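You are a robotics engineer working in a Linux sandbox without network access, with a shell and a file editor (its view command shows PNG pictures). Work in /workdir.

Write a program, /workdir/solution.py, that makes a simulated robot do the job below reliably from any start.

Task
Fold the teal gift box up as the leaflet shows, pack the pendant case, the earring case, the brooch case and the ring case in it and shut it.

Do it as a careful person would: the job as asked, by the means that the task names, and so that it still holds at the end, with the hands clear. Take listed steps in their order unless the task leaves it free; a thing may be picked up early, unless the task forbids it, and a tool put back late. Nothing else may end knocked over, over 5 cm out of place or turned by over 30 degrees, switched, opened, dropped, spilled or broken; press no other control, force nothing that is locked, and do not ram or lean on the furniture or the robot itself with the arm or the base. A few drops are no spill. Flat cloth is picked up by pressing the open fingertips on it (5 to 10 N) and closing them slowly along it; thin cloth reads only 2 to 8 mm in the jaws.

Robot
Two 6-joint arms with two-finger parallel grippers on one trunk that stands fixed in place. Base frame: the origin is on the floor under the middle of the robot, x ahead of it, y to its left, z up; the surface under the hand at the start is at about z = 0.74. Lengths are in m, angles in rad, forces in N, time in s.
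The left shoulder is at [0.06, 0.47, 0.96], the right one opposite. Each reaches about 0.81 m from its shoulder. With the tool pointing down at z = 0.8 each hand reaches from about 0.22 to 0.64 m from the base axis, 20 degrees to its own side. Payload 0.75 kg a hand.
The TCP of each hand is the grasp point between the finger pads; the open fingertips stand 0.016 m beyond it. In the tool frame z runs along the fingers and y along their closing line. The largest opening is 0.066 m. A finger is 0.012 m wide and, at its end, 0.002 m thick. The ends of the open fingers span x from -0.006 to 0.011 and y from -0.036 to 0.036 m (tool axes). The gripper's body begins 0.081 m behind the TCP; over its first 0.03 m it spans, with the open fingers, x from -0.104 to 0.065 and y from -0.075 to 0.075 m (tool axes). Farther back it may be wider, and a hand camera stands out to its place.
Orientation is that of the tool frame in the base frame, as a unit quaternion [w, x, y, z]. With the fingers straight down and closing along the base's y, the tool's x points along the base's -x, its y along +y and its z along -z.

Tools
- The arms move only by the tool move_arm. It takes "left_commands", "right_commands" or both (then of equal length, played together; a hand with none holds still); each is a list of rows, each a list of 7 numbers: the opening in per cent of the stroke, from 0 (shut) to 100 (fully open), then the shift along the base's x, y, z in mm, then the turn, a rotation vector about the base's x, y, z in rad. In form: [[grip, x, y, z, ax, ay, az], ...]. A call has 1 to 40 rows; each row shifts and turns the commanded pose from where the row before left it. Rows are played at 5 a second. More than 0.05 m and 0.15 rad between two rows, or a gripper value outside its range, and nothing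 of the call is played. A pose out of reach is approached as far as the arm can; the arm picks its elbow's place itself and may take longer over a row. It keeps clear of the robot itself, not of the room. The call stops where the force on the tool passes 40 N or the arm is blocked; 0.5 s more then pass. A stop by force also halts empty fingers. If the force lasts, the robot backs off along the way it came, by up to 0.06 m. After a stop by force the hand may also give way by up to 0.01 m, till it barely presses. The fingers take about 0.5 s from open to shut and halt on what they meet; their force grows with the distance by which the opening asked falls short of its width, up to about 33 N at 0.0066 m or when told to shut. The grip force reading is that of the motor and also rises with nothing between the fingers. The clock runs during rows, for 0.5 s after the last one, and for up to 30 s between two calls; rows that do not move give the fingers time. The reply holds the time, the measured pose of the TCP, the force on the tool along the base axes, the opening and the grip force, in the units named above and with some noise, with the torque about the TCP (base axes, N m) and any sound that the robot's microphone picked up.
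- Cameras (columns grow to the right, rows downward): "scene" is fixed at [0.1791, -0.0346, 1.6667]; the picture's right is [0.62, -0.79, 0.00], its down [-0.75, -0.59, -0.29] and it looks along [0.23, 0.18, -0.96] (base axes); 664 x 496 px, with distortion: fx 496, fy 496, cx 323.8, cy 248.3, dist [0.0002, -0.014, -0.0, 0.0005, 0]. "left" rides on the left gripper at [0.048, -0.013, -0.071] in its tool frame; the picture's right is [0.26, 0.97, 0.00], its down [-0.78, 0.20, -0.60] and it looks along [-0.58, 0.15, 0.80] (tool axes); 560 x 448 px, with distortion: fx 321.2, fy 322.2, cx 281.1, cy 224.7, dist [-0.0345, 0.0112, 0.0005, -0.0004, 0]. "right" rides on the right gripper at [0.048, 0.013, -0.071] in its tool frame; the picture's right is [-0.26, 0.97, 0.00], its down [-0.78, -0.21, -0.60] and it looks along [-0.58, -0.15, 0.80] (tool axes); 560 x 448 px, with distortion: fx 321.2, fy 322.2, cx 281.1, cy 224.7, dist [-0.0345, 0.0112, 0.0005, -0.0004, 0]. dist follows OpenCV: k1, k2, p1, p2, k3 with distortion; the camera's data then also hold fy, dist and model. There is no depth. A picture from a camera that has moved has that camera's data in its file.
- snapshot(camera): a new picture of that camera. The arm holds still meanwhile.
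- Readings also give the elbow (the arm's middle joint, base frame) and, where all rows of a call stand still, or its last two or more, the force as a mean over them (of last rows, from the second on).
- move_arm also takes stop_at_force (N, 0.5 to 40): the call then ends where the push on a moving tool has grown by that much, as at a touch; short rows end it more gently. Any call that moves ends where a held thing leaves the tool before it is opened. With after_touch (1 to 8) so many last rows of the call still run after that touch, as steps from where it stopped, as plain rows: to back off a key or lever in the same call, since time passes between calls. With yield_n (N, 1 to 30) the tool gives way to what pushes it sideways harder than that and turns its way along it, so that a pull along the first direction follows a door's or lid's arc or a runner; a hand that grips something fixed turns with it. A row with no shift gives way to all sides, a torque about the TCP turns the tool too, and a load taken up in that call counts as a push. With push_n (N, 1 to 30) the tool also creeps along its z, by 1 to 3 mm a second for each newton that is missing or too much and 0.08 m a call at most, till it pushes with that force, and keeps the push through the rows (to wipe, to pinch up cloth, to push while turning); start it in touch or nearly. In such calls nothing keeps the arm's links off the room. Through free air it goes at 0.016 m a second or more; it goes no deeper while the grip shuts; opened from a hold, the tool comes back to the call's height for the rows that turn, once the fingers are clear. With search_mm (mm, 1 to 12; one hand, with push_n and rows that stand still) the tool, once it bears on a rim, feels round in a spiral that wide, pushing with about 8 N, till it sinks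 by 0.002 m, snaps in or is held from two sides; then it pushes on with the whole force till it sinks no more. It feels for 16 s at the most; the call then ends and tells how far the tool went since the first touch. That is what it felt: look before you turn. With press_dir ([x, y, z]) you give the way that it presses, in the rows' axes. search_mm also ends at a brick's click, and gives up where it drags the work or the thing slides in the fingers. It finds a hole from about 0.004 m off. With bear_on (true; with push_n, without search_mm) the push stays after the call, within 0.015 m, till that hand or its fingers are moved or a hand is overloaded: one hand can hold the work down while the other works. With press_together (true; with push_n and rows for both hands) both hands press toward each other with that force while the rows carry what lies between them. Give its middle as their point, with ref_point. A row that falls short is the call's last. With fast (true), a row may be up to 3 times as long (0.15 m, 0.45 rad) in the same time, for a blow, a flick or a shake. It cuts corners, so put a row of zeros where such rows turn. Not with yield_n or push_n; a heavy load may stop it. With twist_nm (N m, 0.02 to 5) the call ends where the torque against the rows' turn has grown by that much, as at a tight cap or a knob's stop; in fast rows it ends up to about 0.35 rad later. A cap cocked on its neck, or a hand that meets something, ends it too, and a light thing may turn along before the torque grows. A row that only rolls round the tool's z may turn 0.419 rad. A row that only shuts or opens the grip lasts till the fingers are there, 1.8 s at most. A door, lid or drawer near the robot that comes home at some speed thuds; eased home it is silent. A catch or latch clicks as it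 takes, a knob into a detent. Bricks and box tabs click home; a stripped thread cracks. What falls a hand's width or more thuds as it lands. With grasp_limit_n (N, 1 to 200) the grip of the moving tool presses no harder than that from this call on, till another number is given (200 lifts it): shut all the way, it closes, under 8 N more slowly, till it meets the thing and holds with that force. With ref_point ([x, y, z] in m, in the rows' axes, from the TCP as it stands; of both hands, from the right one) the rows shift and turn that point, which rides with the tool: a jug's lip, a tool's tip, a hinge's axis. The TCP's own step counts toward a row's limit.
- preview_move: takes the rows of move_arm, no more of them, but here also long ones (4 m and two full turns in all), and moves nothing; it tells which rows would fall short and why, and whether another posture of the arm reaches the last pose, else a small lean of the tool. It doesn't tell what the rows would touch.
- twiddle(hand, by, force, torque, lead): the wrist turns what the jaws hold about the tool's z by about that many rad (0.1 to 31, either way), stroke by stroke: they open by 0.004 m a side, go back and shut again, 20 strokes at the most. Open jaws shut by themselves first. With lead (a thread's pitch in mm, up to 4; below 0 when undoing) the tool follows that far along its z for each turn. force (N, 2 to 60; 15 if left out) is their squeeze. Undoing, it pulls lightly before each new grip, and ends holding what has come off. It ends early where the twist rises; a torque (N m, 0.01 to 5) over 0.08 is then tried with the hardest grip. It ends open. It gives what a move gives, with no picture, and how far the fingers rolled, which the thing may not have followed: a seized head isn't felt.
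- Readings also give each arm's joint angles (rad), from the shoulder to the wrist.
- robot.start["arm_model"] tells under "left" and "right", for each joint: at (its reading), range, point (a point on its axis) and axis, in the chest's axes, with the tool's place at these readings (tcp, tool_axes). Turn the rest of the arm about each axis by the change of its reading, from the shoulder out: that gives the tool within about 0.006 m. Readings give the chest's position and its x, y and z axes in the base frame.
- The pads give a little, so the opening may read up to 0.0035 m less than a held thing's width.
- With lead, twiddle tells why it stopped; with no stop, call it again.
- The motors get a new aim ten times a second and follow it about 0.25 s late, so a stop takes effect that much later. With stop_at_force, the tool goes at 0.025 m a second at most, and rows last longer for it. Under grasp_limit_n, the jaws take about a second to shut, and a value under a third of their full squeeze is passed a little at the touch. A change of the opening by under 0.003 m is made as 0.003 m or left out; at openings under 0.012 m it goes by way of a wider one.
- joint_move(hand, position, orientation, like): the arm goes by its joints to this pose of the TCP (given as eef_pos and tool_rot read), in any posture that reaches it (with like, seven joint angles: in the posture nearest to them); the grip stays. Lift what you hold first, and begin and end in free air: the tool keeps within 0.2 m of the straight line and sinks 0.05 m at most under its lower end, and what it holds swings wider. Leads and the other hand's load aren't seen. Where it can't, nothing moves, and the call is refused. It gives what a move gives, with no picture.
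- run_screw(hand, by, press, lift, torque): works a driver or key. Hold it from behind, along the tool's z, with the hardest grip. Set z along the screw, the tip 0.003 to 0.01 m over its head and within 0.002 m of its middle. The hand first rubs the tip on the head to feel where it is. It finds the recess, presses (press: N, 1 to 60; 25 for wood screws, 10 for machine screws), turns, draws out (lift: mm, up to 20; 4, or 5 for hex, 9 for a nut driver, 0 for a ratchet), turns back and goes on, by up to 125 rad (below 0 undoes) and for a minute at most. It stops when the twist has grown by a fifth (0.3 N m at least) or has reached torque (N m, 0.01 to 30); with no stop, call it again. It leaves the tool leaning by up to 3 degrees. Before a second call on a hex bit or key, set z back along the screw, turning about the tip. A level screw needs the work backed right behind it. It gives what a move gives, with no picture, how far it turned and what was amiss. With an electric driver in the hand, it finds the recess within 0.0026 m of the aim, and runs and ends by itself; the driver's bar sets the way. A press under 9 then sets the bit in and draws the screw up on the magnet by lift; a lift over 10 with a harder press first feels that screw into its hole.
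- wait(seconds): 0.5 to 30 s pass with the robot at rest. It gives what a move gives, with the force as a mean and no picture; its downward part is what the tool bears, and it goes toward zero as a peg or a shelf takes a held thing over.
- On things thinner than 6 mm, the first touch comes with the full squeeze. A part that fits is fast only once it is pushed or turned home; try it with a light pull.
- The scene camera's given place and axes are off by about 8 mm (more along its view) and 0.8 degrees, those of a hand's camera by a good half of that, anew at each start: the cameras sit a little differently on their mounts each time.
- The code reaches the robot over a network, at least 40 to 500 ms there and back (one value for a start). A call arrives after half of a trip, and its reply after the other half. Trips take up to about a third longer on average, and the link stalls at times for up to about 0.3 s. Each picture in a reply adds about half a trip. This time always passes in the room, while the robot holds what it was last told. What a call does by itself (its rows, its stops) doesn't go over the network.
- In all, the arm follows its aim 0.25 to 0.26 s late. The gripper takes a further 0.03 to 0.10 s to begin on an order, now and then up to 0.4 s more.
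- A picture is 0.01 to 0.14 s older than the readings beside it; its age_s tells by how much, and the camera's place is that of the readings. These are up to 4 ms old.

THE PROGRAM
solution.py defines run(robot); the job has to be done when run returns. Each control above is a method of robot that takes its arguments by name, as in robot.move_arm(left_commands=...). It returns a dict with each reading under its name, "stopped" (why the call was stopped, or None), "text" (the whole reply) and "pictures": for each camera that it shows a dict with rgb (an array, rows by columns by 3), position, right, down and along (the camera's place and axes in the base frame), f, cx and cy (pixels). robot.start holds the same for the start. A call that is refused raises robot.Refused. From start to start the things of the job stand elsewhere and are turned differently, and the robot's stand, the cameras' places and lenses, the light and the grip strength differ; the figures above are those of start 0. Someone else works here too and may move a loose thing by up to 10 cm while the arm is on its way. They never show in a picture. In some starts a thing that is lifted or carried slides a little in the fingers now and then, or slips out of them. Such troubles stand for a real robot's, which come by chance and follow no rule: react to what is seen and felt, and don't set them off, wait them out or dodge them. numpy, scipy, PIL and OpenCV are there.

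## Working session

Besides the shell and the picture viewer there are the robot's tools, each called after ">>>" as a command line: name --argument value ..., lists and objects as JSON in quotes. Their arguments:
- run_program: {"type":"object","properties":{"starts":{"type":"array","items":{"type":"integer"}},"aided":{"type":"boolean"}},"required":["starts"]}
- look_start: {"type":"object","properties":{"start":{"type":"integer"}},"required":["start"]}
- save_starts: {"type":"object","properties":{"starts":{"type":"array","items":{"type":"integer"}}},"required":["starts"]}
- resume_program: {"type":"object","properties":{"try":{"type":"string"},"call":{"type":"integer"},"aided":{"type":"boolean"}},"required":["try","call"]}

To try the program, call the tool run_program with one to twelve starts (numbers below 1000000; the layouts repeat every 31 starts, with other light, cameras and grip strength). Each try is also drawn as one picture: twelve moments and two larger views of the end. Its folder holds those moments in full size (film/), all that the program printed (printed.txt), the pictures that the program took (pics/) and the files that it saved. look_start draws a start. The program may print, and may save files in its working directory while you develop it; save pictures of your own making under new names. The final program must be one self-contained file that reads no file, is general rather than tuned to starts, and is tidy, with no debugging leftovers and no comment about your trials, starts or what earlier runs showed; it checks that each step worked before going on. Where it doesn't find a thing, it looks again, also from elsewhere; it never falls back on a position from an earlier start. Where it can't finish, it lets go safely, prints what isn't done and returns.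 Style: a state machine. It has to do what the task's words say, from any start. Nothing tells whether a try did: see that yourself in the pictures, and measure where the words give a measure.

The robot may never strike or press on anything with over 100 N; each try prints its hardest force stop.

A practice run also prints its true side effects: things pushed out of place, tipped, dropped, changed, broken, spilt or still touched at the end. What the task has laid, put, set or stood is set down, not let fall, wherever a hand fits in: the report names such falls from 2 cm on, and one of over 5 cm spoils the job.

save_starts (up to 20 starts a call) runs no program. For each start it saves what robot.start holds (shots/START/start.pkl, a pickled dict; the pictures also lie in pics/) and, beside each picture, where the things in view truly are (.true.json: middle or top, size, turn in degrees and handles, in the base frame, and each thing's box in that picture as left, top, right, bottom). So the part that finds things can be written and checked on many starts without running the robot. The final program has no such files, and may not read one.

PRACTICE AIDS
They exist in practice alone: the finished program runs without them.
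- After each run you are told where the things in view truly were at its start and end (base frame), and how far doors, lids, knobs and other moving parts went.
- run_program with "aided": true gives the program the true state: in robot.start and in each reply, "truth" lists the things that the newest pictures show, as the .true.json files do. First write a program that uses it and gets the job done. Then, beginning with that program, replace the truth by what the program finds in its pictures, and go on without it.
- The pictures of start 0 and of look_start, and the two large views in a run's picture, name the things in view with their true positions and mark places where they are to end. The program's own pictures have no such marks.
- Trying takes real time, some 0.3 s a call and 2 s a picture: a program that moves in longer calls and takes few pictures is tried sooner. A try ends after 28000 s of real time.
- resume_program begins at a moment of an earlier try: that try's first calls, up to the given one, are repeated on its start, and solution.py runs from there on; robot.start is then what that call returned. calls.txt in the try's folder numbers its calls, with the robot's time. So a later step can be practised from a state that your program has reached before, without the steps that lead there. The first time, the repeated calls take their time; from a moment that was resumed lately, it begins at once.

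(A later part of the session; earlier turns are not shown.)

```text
truly, at the end (base frame, m): teal gift box middle [0.462, 0.254, 0.741], turned -84.0 degrees; pendant case middle [0.443, -0.015, 0.752], turned 166.0 degrees; teal gift box inside top [0.464, 0.254, 0.743], turned -84.0 degrees; earring case middle [0.365, 0.011, 0.752], turned 156.0 degrees; brooch case middle [0.418, -0.091, 0.752], turned 159.0 degrees; ring case middle [0.34, -0.065, 0.752], turned 170.0 degrees; teal gift box left front ear middle [0.363, 0.351, 0.741], turned to -0.0 degrees (shut 90.0, open 0.0); teal gift box left side middle [0.451, 0.36, 0.741], turned to 0.0 degrees (shut 90.0, open 0.0); teal gift box inner wall middle [0.33, 0.24, 0.741], turned to 0.0 degrees (shut 90.0, open 0.0); teal gift box wall top middle [0.352, 0.243, 0.741], turned to -0.0 degrees (shut 90.0, open 0.0); teal gift box front wall middle [0.376, 0.245, 0.741], turned to -0.0 degrees (shut 90.0, open 0.0); polishing cloth middle [0.508, -0.297, 0.756], its own corners [[0.424, -0.263, 0.741], [0.404, -0.345, 0.742], [0.574, -0.295, 0.741], [0.545, -0.172, 0.741]], 32% lying open; teal gift box left back ear middle [0.537, 0.369, 0.741], turned to 0.0 degrees (shut 90.0, open 0.0); teal gift box back wall middle [0.548, 0.263, 0.741], turned to -0.0 degrees (shut 90.0, open 0.0); teal gift box right front ear middle [0.385, 0.139, 0.741], turned to -0.0 degrees (shut 90.0, open 0.0); folded work t-shirt middle [0.472, 0.691, 0.769], turned -89.0 degrees
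truly, parts that move: teal gift box front wall turns from 90 (shut) to 0 (open) degrees: -0 at the start, -0 to -0 on the way, -0 at the end; teal gift box left side turns from 90 (shut) to 0 (open) degrees: 0 at the start, 0 to 0 on the way, 0 at the end; teal gift box wall top turns from 90 (shut) to 0 (open) degrees: -0 at the start, -0 to -0 on the way, -0 at the end; teal gift box left front ear turns from 90 (shut) to 0 (open) degrees: -0 at the start, -0 to -0 on the way, -0 at the end; teal gift box inner wall turns from 90 (shut) to 0 (open) degrees: 0 at the start, 0 to 0 on the way, 0 at the end; teal gift box back wall turns from 90 (shut) to 0 (open) degrees: -0 at the start, -0 to -0 on the way, -0 at the end; teal gift box left back ear turns from 90 (shut) to 0 (open) degrees: 0 at the start, 0 to 0 on the way, 0 at the end; teal gift box right side turns from 90 (shut) to 0 (open) degrees: 0 at the start, 0 to 0 on the way, 0 at the end
Not done: folding the box, packing the pendant case, packing the earring case, packing the brooch case, packing the ring case, shutting the lid (the left hand finds no way to [0.5 0.4 0.8]).

start 19: the program ran to its end; ended at 1349 s after 617 calls; force stops 1, the hardest at 43 N; side effects: none; picture: runs/077_start19/film.png
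truly, at the start (base frame, m): teal gift box middle [0.336, 0.251, 0.741], turned -78.0 degrees; pendant case middle [0.365, 0.015, 0.752], turned -141.0 degrees; teal gift box inside top [0.338, 0.252, 0.743], turned -78.0 degrees; earring case middle [0.298, -0.032, 0.752], turned -151.0 degrees; brooch case middle [0.412, -0.05, 0.752], turned -148.0 degrees; ring case middle [0.345, -0.097, 0.752], turned -137.0 degrees; order tray middle [0.356, -0.04, 0.744], turned -145.0 degrees; teal gift box back wall middle [0.421, 0.27, 0.741], turned to -0.0 degrees (shut 90.0, open 0.0); teal gift box left back ear middle [0.398, 0.373, 0.741], turned to 0.0 degrees (shut 90.0, open 0.0); teal gift box right back ear middle [0.443, 0.166, 0.741], turned to 0.0 degrees (shut 90.0, open 0.0); teal gift box left side middle [0.314, 0.356, 0.741], turned to 0.0 degrees (shut 90.0, open 0.0); teal gift box right side middle [0.359, 0.147, 0.741], turned to 0.0 degrees (shut 90.0, open 0.0); teal gift box lid middle [0.501, 0.287, 0.741], turned to -0.0 degrees (shut 90.0, open 0.0); teal gift box front wall middle [0.252, 0.233, 0.741], turned to -0.0 degrees (shut 90.0, open 0.0); teal gift box left lid wing middle [0.483, 0.382, 0.741], turned to 0.0 degrees (shut 90.0, open 0.0); teal gift box right lid wing middle [0.524, 0.193, 0.741], turned to 0.0 degrees (shut 90.0, open 0.0)
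truly, at the end (base frame, m): teal gift box middle [0.397, 0.156, 0.746], turned -106.0 degrees; pendant case middle [0.378, 0.005, 0.752], turned -145.0 degrees; teal gift box inside top [0.399, 0.155, 0.748], turned -106.0 degrees; earring case middle [0.308, -0.037, 0.752], turned -156.0 degrees; brooch case middle [0.419, -0.064, 0.752], turned -152.0 degrees; ring case middle [0.349, -0.106, 0.752], turned -142.0 degrees; polishing cloth middle [0.408, -0.297, 0.756], its own corners [[0.324, -0.263, 0.741], [0.304, -0.345, 0.742], [0.474, -0.295, 0.741], [0.445, -0.172, 0.741]], 32% lying open; teal gift box left front ear middle [0.355, 0.245, 0.771], turned to 84.8 degrees (shut 90.0, open 0.0); teal gift box left side middle [0.424, 0.248, 0.76], turned to 65.3 degrees (shut 90.0, open 0.0); teal gift box inner wall middle [0.319, 0.182, 0.802], turned to 1.3 degrees (shut 90.0, open 0.0); teal gift box wall top middle [0.311, 0.183, 0.781], turned to 57.2 degrees (shut 90.0, open 0.0); teal gift box front wall middle [0.321, 0.179, 0.762], turned to 52.1 degrees (shut 90.0, open 0.0); folded work t-shirt middle [0.372, 0.691, 0.769], turned -89.0 degrees; folded work t-shirt middle [0.378, 0.683, 0.749], turned -91.0 degrees; teal gift box left back ear middle [0.48, 0.21, 0.771], turned to 86.0 degrees (shut 90.0, open 0.0); teal gift box right front ear middle [0.315, 0.103, 0.78], turned to 87.7 degrees (shut 90.0, open 0.0)
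truly, parts that move: teal gift box back wall turns from 90 (shut) to 0 (open) degrees: -0 at the start, -1.4 to 2.9 on the way, -0.3 at the end; teal gift box left back ear turns from 90 (shut) to 0 (open) degrees: 0 at the start, -16.5 to 151.3 on the way, 86 at the end; teal gift box right back ear turns from 90 (shut) to 0 (open) degrees: 0 at the start, -27.9 to 151.1 on the way, 86.4 at the end; teal gift box left side turns from 90 (shut) to 0 (open) degrees: 0 at the start, 0 to 141.9 on the way, 65.3 at the end; teal gift box right side turns from 90 (shut) to 0 (open) degrees: 0 at the start, 0 to 146.3 on the way, 58.3 at the end; teal gift box lid turns from 90 (shut) to 0 (open) degrees: -0 at the start, -0.4 to 0.2 on the way, -0.1 at the end; teal gift box front wall turns from 90 (shut) to 0 (open) degrees: -0 at the start, -2.1 to 91.6 on the way, 52.1 at the end; teal gift box left lid wing turns from 90 (shut) to 0 (open) degrees: 0 at the start, 0 to 0.8 on the way, 0.8 at the end
Not done: folding the box, packing the pendant case, packing the earring case, packing the brooch case, packing the ring case, shutting the lid (it did not work to fold the inner wall down).

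start 20: the program ran to its end; ended at 1041 s after 412 calls; force stops 2, the hardest at 47 N; side effects: set box front is still touched; set box inner is still touched; picture: runs/077_start20/film.png
truly, at the start (base frame, m): teal gift box middle [0.369, 0.141, 0.741], turned -85.0 degrees; pendant case middle [0.36, -0.165, 0.752], turned 75.0 degrees; teal gift box inside top [0.37, 0.141, 0.743], turned -85.0 degrees; earring case middle [0.387, -0.087, 0.752], turned 65.0 degrees; brooch case middle [0.285, -0.139, 0.752], turned 68.0 degrees; ring case middle [0.311, -0.062, 0.752], turned 79.0 degrees; order tray middle [0.335, -0.114, 0.744], turned 71.0 degrees; teal gift box front wall middle [0.282, 0.133, 0.741], turned to -0.0 degrees (shut 90.0, open 0.0); teal gift box wall top middle [0.259, 0.13, 0.741], turned to -0.0 degrees (shut 90.0, open 0.0); teal gift box right side middle [0.379, 0.035, 0.741], turned to 0.0 degrees (shut 90.0, open 0.0); teal gift box right front ear middle [0.291, 0.026, 0.741], turned to -0.0 degrees (shut 90.0, open 0.0); teal gift box inner wall middle [0.236, 0.128, 0.741], turned to 0.0 degrees (shut 90.0, open 0.0); teal gift box back wall middle [0.455, 0.149, 0.741], turned to -0.0 degrees (shut 90.0, open 0.0); teal gift box left side middle [0.359, 0.247, 0.741], turned to 0.0 degrees (shut 90.0, open 0.0); teal gift box left front ear middle [0.271, 0.238, 0.741], turned to -0.0 degrees (shut 90.0, open 0.0); teal gift box right back ear middle [0.464, 0.043, 0.741], turned to 0.0 degrees (shut 90.0, open 0.0)
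truly, at the end (base frame, m): teal gift box middle [0.432, 0.22, 0.742], turned -79.0 degrees; pendant case middle [0.36, -0.165, 0.752], turned 75.0 degrees; teal gift box inside top [0.433, 0.22, 0.743], turned -79.0 degrees; earring case middle [0.387, -0.087, 0.752], turned 65.0 degrees; brooch case middle [0.285, -0.139, 0.752], turned 68.0 degrees; ring case middle [0.311, -0.062, 0.752], turned 79.0 degrees; teal gift box inner wall middle [0.372, 0.208, 0.764], turned to 106.2 degrees (shut 90.0, open 0.0); teal gift box front wall middle [0.366, 0.207, 0.762], turned to 89.8 degrees (shut 90.0, open 0.0); teal gift box wall top middle [0.369, 0.208, 0.782], turned to 74.2 degrees (shut 90.0, open 0.0); teal gift box right front ear middle [0.398, 0.131, 0.77], turned to 124.0 degrees (shut 90.0, open 0.0); teal gift box left side middle [0.415, 0.305, 0.762], turned to 88.1 degrees (shut 90.0, open 0.0); teal gift box right side middle [0.45, 0.123, 0.758], turned to 55.0 degrees (shut 90.0, open 0.0); teal gift box left back ear middle [0.483, 0.295, 0.762], turned to 86.4 degrees (shut 90.0, open 0.0); teal gift box back wall middle [0.517, 0.236, 0.742], turned to -0.2 degrees (shut 90.0, open 0.0); teal gift box right back ear middle [0.51, 0.154, 0.771], turned to 86.4 degrees (shut 90.0, open 0.0); teal gift box lid middle [0.597, 0.251, 0.742], turned to 0.1 degrees (shut 90.0, open 0.0)
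truly, parts that move: teal gift box front wall turns from 90 (shut) to 0 (open) degrees: -0 at the start, -1.5 to 91.9 on the way, 89.8 at the end; teal gift box wall top turns from 90 (shut) to 0 (open) degrees: -0 at the start, -0.4 to 97.2 on the way, 74.2 at the end; teal gift box right side turns from 90 (shut) to 0 (open) degrees: 0 at the start, 0 to 143.4 on the way, 55 at the end; teal gift box right front ear turns from 90 (shut) to 0 (open) degrees: -0 at the start, -20.6 to 151.9 on the way, 124 at the end; teal gift box inner wall turns from 90 (shut) to 0 (open) degrees: 0 at the start, -1.1 to 109.6 on the way, 106.2 at the end; teal gift box back wall turns from 90 (shut) to 0 (open) degrees: -0 at the start, -2.7 to 0.9 on the way, -0.2 at the end; teal gift box left side turns from 90 (shut) to 0 (open) degrees: 0 at the start, 0 to 140.5 on the way, 88.1 at the end; teal gift box left front ear turns from 90 (shut) to 0 (open) degrees: -0 at the start, -8.9 to 142.9 on the way, 89.5 at the end
Not done: folding the box, packing the pendant case, packing the earring case, packing the brooch case, packing the ring case, shutting the lid (it found no way there; nothing moved).

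start 21: the program ran to its end; ended at 1496 s after 686 calls; force stops 2, the hardest at 40 N; side effects: none; picture: runs/077_start21/film.png
truly, at the start (base frame, m): teal gift box middle [0.378, 0.123, 0.741], turned -117.0 degrees; pendant case middle [0.566, -0.16, 0.752], turned 169.0 degrees; teal gift box inside top [0.379, 0.122, 0.743], turned -117.0 degrees; earring case middle [0.487, -0.139, 0.752], turned 159.0 degrees; brooch case middle [0.545, -0.237, 0.752], turned 162.0 degrees; ring case middle [0.466, -0.216, 0.752], turned 173.0 degrees; order tray middle [0.517, -0.188, 0.744], turned 165.0 degrees; polishing cloth middle [0.508, -0.447, 0.756], its own corners [[0.424, -0.413, 0.741], [0.404, -0.495, 0.742], [0.574, -0.445, 0.741], [0.545, -0.322, 0.741]], 32% lying open; teal gift box right front ear middle [0.251, 0.068, 0.741], turned to -0.0 degrees (shut 90.0, open 0.0); teal gift box right side middle [0.33, 0.028, 0.741], turned to 0.0 degrees (shut 90.0, open 0.0); teal gift box front wall middle [0.3, 0.162, 0.741], turned to -0.0 degrees (shut 90.0, open 0.0); teal gift box right lid wing middle [0.487, -0.04, 0.741], turned to 0.0 degrees (shut 90.0, open 0.0); teal gift box wall top middle [0.279, 0.173, 0.741], turned to -0.0 degrees (shut 90.0, open 0.0); teal gift box right back ear middle [0.407, -0.01, 0.741], turned to 0.0 degrees (shut 90.0, open 0.0); teal gift box inner wall middle [0.259, 0.183, 0.741], turned to -0.0 degrees (shut 90.0, open 0.0); teal gift box back wall middle [0.455, 0.084, 0.741], turned to -0.0 degrees (shut 90.0, open 0.0)
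truly, at the end (base frame, m): teal gift box middle [0.358, 0.095, 0.741], turned -15.0 degrees; pendant case middle [0.317, 0.075, 0.751], turned 165.0 degrees; teal gift box inside top [0.358, 0.096, 0.743], turned -15.0 degrees; earring case middle [0.487, -0.139, 0.752], turned 159.0 degrees; brooch case middle [0.545, -0.237, 0.752], turned 162.0 degrees; ring case middle [0.466, -0.216, 0.752], turned 173.0 degrees; teal gift box lid flap middle [0.411, 0.291, 0.846], turned to 58.6 degrees (shut 90.0, open 0.0); teal gift box left lid wing middle [0.318, 0.257, 0.81], turned to 96.9 degrees (shut 90.0, open 0.0); teal gift box lid middle [0.397, 0.242, 0.797], turned to 0.2 degrees (shut 90.0, open 0.0); folded work t-shirt middle [0.472, 0.541, 0.769], turned -89.0 degrees; polishing cloth middle [0.508, -0.447, 0.756], its own corners [[0.424, -0.413, 0.741], [0.404, -0.495, 0.742], [0.574, -0.445, 0.741], [0.545, -0.322, 0.741]], 32% lying open; folded work t-shirt middle [0.478, 0.533, 0.749], turned -91.0 degrees; teal gift box right lid wing middle [0.474, 0.215, 0.811], turned to 93.5 degrees (shut 90.0, open 0.0); teal gift box left back ear middle [0.313, 0.175, 0.762], turned to 84.5 degrees (shut 90.0, open 0.0); teal gift box back wall middle [0.38, 0.176, 0.752], turned to 32.9 degrees (shut 90.0, open 0.0); teal gift box left side middle [0.274, 0.117, 0.762], turned to 89.2 degrees (shut 90.0, open 0.0)
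truly, parts that move: teal gift box right front ear turns from 90 (shut) to 0 (open) degrees: -0 at the start, -19.2 to 148.4 on the way, 89.5 at the end; teal gift box right side turns from 90 (shut) to 0 (open) degrees: 0 at the start, 0 to 142.8 on the way, 89.3 at the end; teal gift box front wall turns from 90 (shut) to 0 (open) degrees: -0 at the start, -0.6 to 90.7 on the way, 89.2 at the end; teal gift box right lid wing turns from 90 (shut) to 0 (open) degrees: 0 at the start, 0 to 161.8 on the way, 93.5 at the end; teal gift box wall top turns from 90 (shut) to 0 (open) degrees: -0 at the start, -0 to 92 on the way, 90.5 at the end; teal gift box right back ear turns from 90 (shut) to 0 (open) degrees: 0 at the start, -19.2 to 150.6 on the way, 87.1 at the end; teal gift box inner wall turns from 90 (shut) to 0 (open) degrees: -0 at the start, -1.3 to 122.6 on the way, 88.5 at the end; teal gift box back wall turns from 90 (shut) to 0 (open) degrees: -0 at the start, -0.5 to 84.6 on the way, 32.9 at the end
Not done: packing the pendant case, packing the earring case, packing the brooch case, packing the ring case, shutting the lid (it did not work to pack the pendant case).

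start 22: the program ran to its end; ended at 1105 s after 423 calls; force stops 0; side effects: none; picture: runs/077_start22/film.png
truly, at the start (base frame, m): teal gift box middle [0.454, 0.251, 0.741], turned 3.0 degrees; pendant case middle [0.343, -0.019, 0.752], turned -78.0 degrees; teal gift box inside top [0.454, 0.253, 0.743], turned 3.0 degrees; earring case middle [0.354, -0.1, 0.752], turned -88.0 degrees; brooch case middle [0.422, -0.008, 0.752], turned -85.0 degrees; ring case middle [0.433, -0.089, 0.752], turned -74.0 degrees; teal gift box left side middle [0.348, 0.246, 0.741], turned to 0.0 degrees (shut 90.0, open 0.0); teal gift box left back ear middle [0.344, 0.332, 0.741], turned to 0.0 degrees (shut 90.0, open 0.0); teal gift box left front ear middle [0.352, 0.158, 0.741], turned to -0.0 degrees (shut 90.0, open 0.0); teal gift box back wall middle [0.45, 0.338, 0.741], turned to -0.0 degrees (shut 90.0, open 0.0); teal gift box front wall middle [0.459, 0.165, 0.741], turned to -0.0 degrees (shut 90.0, open 0.0); teal gift box wall top middle [0.46, 0.141, 0.741], turned to -0.0 degrees (shut 90.0, open 0.0); teal gift box inner wall middle [0.461, 0.118, 0.741], turned to 0.0 degrees (shut 90.0, open 0.0); teal gift box left lid wing middle [0.349, 0.417, 0.741], turned to 0.0 degrees (shut 90.0, open 0.0); order tray middle [0.388, -0.053, 0.744], turned -82.0 degrees; teal gift box lid middle [0.446, 0.419, 0.741], turned to 0.0 degrees (shut 90.0, open 0.0)
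truly, at the end (base frame, m): teal gift box middle [0.402, 0.21, 0.741], turned -91.0 degrees; pendant case middle [0.343, -0.019, 0.752], turned -78.0 degrees; earring case middle [0.354, -0.1, 0.752], turned -88.0 degrees; brooch case middle [0.422, -0.008, 0.752], turned -85.0 degrees; ring case middle [0.433, -0.089, 0.752], turned -74.0 degrees; teal gift box left front ear middle [0.338, 0.277, 0.765], turned to 87.7 degrees (shut 90.0, open 0.0); teal gift box left side middle [0.403, 0.3, 0.761], turned to 80.1 degrees (shut 90.0, open 0.0); polishing cloth middle [0.458, -0.297, 0.756], its own corners [[0.374, -0.263, 0.741], [0.354, -0.345, 0.742], [0.524, -0.295, 0.741], [0.495, -0.172, 0.741]], 32% lying open; teal gift box inner wall middle [0.296, 0.212, 0.789], turned to 35.8 degrees (shut 90.0, open 0.0); teal gift box left back ear middle [0.467, 0.277, 0.765], turned to 86.1 degrees (shut 90.0, open 0.0); teal gift box wall top middle [0.3, 0.212, 0.767], turned to 14.8 degrees (shut 90.0, open 0.0); teal gift box front wall middle [0.319, 0.211, 0.753], turned to 35.0 degrees (shut 90.0, open 0.0); teal gift box right front ear middle [0.333, 0.138, 0.77], turned to 81.2 degrees (shut 90.0, open 0.0); folded work t-shirt middle [0.422, 0.691, 0.769], turned -89.0 degrees; teal gift box back wall middle [0.488, 0.209, 0.742], turned to 0.0 degrees (shut 90.0, open 0.0); folded work t-shirt middle [0.428, 0.683, 0.749], turned -91.0 degrees
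truly, parts that move: teal gift box left side turns from 90 (shut) to 0 (open) degrees: 0 at the start, 0 to 139 on the way, 80.1 at the end; teal gift box left back ear turns from 90 (shut) to 0 (open) degrees: 0 at the start, -6.6 to 152 on the way, 86.1 at the end; teal gift box left front ear turns from 90 (shut) to 0 (open) degrees: -0 at the start, -6.4 to 153 on the way, 87.7 at the end; teal gift box back wall turns from 90 (shut) to 0 (open) degrees: -0 at the start, -1.4 to 0.6 on the way, 0 at the end; teal gift box front wall turns from 90 (shut) to 0 (open) degrees: -0 at the start, -2.2 to 81.3 on the way, 35 at the end; teal gift box wall top turns from 90 (shut) to 0 (open) degrees: -0 at the start, -0.3 to 32.1 on the way, 14.8 at the end; teal gift box inner wall turns from 90 (shut) to 0 (open) degrees: 0 at the start, -1.3 to 65 on the way, 35.8 at the end; teal gift box left lid wing turns from 90 (shut) to 0 (open) degrees: 0 at the start, 0 to 0.3 on the way, 0.3 at the end
Not done: folding the box, packing the pendant case, packing the earring case, packing the brooch case, packing the ring case, shutting the lid (no hand finds a way to fold the inner wall down).

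start 23: the program ran to its end; ended at 1003 s after 436 calls; force stops 2, the hardest at 46 N; side effects: none; picture: runs/077_start23/film.png
truly, at the start (base frame, m): teal gift box middle [0.402, 0.128, 0.741], turned -123.0 degrees; pendant case middle [0.419, -0.164, 0.752], turned -89.0 degrees; teal gift box inside top [0.403, 0.127, 0.743], turned -123.0 degrees; earring case middle [0.415, -0.245, 0.752], turned -99.0 degrees; brooch case middle [0.499, -0.167, 0.752], turned -96.0 degrees; ring case middle [0.495, -0.249, 0.752], turned -85.0 degrees; order tray middle [0.457, -0.205, 0.744], turned -93.0 degrees; teal gift box right side middle [0.344, 0.038, 0.741], turned to 0.0 degrees (shut 90.0, open 0.0); teal gift box right front ear middle [0.27, 0.087, 0.741], turned to -0.0 degrees (shut 90.0, open 0.0); teal gift box front wall middle [0.329, 0.175, 0.741], turned to -0.0 degrees (shut 90.0, open 0.0); teal gift box right back ear middle [0.416, -0.008, 0.741], turned to 0.0 degrees (shut 90.0, open 0.0); teal gift box wall top middle [0.309, 0.188, 0.741], turned to -0.0 degrees (shut 90.0, open 0.0); teal gift box back wall middle [0.474, 0.081, 0.741], turned to -0.0 degrees (shut 90.0, open 0.0); teal gift box inner wall middle [0.29, 0.2, 0.741], turned to 0.0 degrees (shut 90.0, open 0.0); teal gift box left side middle [0.459, 0.218, 0.741], turned to 0.0 degrees (shut 90.0, open 0.0); teal gift box right lid wing middle [0.492, -0.046, 0.741], turned to 0.0 degrees (shut 90.0, open 0.0)
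truly, at the end (base frame, m): teal gift box middle [0.407, 0.085, 0.742], turned -95.0 degrees; pendant case middle [0.419, -0.164, 0.752], turned -89.0 degrees; teal gift box inside top [0.409, 0.084, 0.743], turned -95.0 degrees; earring case middle [0.415, -0.246, 0.752], turned -99.0 degrees; brooch case middle [0.499, -0.168, 0.752], turned -96.0 degrees; ring case middle [0.495, -0.249, 0.752], turned -85.0 degrees; folded work t-shirt middle [0.422, 0.541, 0.769], turned -89.0 degrees; polishing cloth middle [0.458, -0.447, 0.756], its own corners [[0.374, -0.413, 0.741], [0.354, -0.495, 0.742], [0.524, -0.445, 0.741], [0.495, -0.322, 0.741]], 32% lying open; folded work t-shirt middle [0.428, 0.533, 0.749], turned -91.0 degrees; teal gift box left side middle [0.414, 0.174, 0.761], turned to 81.3 degrees (shut 90.0, open 0.0); teal gift box left front ear middle [0.351, 0.154, 0.765], turned to 94.6 degrees (shut 90.0, open 0.0); order tray middle [0.457, -0.206, 0.744], turned -93.0 degrees; teal gift box inner wall middle [0.328, 0.091, 0.796], turned to 58.3 degrees (shut 90.0, open 0.0); teal gift box wall top middle [0.317, 0.092, 0.778], turned to 16.8 degrees (shut 90.0, open 0.0); teal gift box front wall middle [0.329, 0.091, 0.758], turned to 55.1 degrees (shut 90.0, open 0.0); teal gift box left lid wing middle [0.585, 0.167, 0.742], turned to 0.1 degrees (shut 90.0, open 0.0)
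truly, parts that move: teal gift box right side turns from 90 (shut) to 0 (open) degrees: 0 at the start, 0 to 142.6 on the way, 76.5 at the end; teal gift box right front ear turns from 90 (shut) to 0 (open) degrees: -0 at the start, -18.3 to 149.6 on the way, 86.8 at the end; teal gift box front wall turns from 90 (shut) to 0 (open) degrees: -0 at the start, -0.1 to 95.2 on the way, 55.1 at the end; teal gift box right back ear turns from 90 (shut) to 0 (open) degrees: 0 at the start, -18.3 to 150.8 on the way, 86.8 at the end; teal gift box wall top turns from 90 (shut) to 0 (open) degrees: -0 at the start, -0 to 36 on the way, 16.8 at the end; teal gift box back wall turns from 90 (shut) to 0 (open) degrees: -0 at the start, -0.7 to 1.8 on the way, 0 at the end; teal gift box inner wall turns from 90 (shut) to 0 (open) degrees: 0 at the start, -1.3 to 101.2 on the way, 58.3 at the end; teal gift box left side turns from 90 (shut) to 0 (open) degrees: 0 at the start, 0 to 140.3 on the way, 81.3 at the end
Not done: folding the box, packing the pendant case, packing the earring case, packing the brooch case, packing the ring case, shutting the lid (it did not work to fold the inner wall down).

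start 24: the program ran to its end; ended at 1815 s after 828 calls; force stops 1, the hardest at 40 N; side effects: none; picture: runs/077_start24/film.png
truly, at the start (base frame, m): teal gift box middle [0.387, 0.109, 0.741], turned -9.0 degrees; pendant case middle [0.384, -0.127, 0.752], turned -81.0 degrees; teal gift box inside top [0.387, 0.111, 0.743], turned -9.0 degrees; earring case middle [0.392, -0.209, 0.752], turned -91.0 degrees; brooch case middle [0.464, -0.119, 0.752], turned -88.0 degrees; ring case middle [0.472, -0.201, 0.752], turned -77.0 degrees; polishing cloth middle [0.458, -0.397, 0.756], its own corners [[0.374, -0.363, 0.741], [0.354, -0.445, 0.742], [0.524, -0.395, 0.741], [0.495, -0.272, 0.741]], 32% lying open; order tray middle [0.428, -0.163, 0.744], turned -85.0 degrees; teal gift box left front ear middle [0.269, 0.038, 0.741], turned to -0.0 degrees (shut 90.0, open 0.0); teal gift box left side middle [0.282, 0.125, 0.741], turned to 0.0 degrees (shut 90.0, open 0.0); teal gift box front wall middle [0.374, 0.023, 0.741], turned to -0.0 degrees (shut 90.0, open 0.0); teal gift box wall top middle [0.371, 0.0, 0.741], turned to -0.0 degrees (shut 90.0, open 0.0); teal gift box inner wall middle [0.367, -0.022, 0.741], turned to 0.0 degrees (shut 90.0, open 0.0); teal gift box left back ear middle [0.295, 0.21, 0.741], turned to 0.0 degrees (shut 90.0, open 0.0); teal gift box back wall middle [0.4, 0.195, 0.741], turned to -0.0 degrees (shut 90.0, open 0.0); teal gift box right front ear middle [0.479, 0.006, 0.741], turned to -0.0 degrees (shut 90.0, open 0.0)
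truly, at the end (base frame, m): teal gift box middle [0.269, 0.03, 0.741], turned -86.0 degrees; pendant case middle [0.297, 0.005, 0.751], turned -86.0 degrees; teal gift box inside top [0.271, 0.03, 0.743], turned -86.0 degrees; earring case middle [0.247, 0.009, 0.751], turned -87.0 degrees; brooch case middle [0.287, 0.063, 0.751], turned 95.0 degrees; ring case middle [0.472, -0.201, 0.752], turned -77.0 degrees; polishing cloth middle [0.458, -0.397, 0.756], its own corners [[0.374, -0.363, 0.741], [0.354, -0.445, 0.742], [0.524, -0.395, 0.741], [0.495, -0.272, 0.741]], 32% lying open; folded work t-shirt middle [0.422, 0.591, 0.769], turned -89.0 degrees; folded work t-shirt middle [0.428, 0.583, 0.749], turned -91.0 degrees; order tray middle [0.428, -0.163, 0.744], turned -85.0 degrees; teal gift box left lid wing middle [0.421, 0.122, 0.793], turned to 96.1 degrees (shut 90.0, open 0.0); teal gift box left side middle [0.263, 0.116, 0.762], turned to 89.8 degrees (shut 90.0, open 0.0); teal gift box left back ear middle [0.328, 0.098, 0.761], turned to 87.6 degrees (shut 90.0, open 0.0); teal gift box right side middle [0.277, -0.068, 0.758], turned to 55.5 degrees (shut 90.0, open 0.0); teal gift box right front ear middle [0.228, -0.055, 0.769], turned to 129.1 degrees (shut 90.0, open 0.0); teal gift box right back ear middle [0.341, -0.044, 0.771], turned to 84.9 degrees (shut 90.0, open 0.0)
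truly, parts that move: teal gift box left front ear turns from 90 (shut) to 0 (open) degrees: -0 at the start, -5.7 to 149.2 on the way, 89.5 at the end; teal gift box left side turns from 90 (shut) to 0 (open) degrees: 0 at the start, 0 to 138.7 on the way, 89.8 at the end; teal gift box front wall turns from 90 (shut) to 0 (open) degrees: -0 at the start, -0.1 to 92.9 on the way, 89.2 at the end; teal gift box wall top turns from 90 (shut) to 0 (open) degrees: -0 at the start, -0 to 96.1 on the way, 93.9 at the end; teal gift box inner wall turns from 90 (shut) to 0 (open) degrees: 0 at the start, -3.8 to 109.9 on the way, 85.1 at the end; teal gift box left back ear turns from 90 (shut) to 0 (open) degrees: 0 at the start, -5.9 to 151.7 on the way, 87.6 at the end; teal gift box back wall turns from 90 (shut) to 0 (open) degrees: -0 at the start, -1.4 to 22.2 on the way, 22.2 at the end; teal gift box right front ear turns from 90 (shut) to 0 (open) degrees: -0 at the start, -5.8 to 150.6 on the way, 129.1 at the end
Not done: folding the box, packing the ring case, shutting the lid (the box is not to be seen).
```

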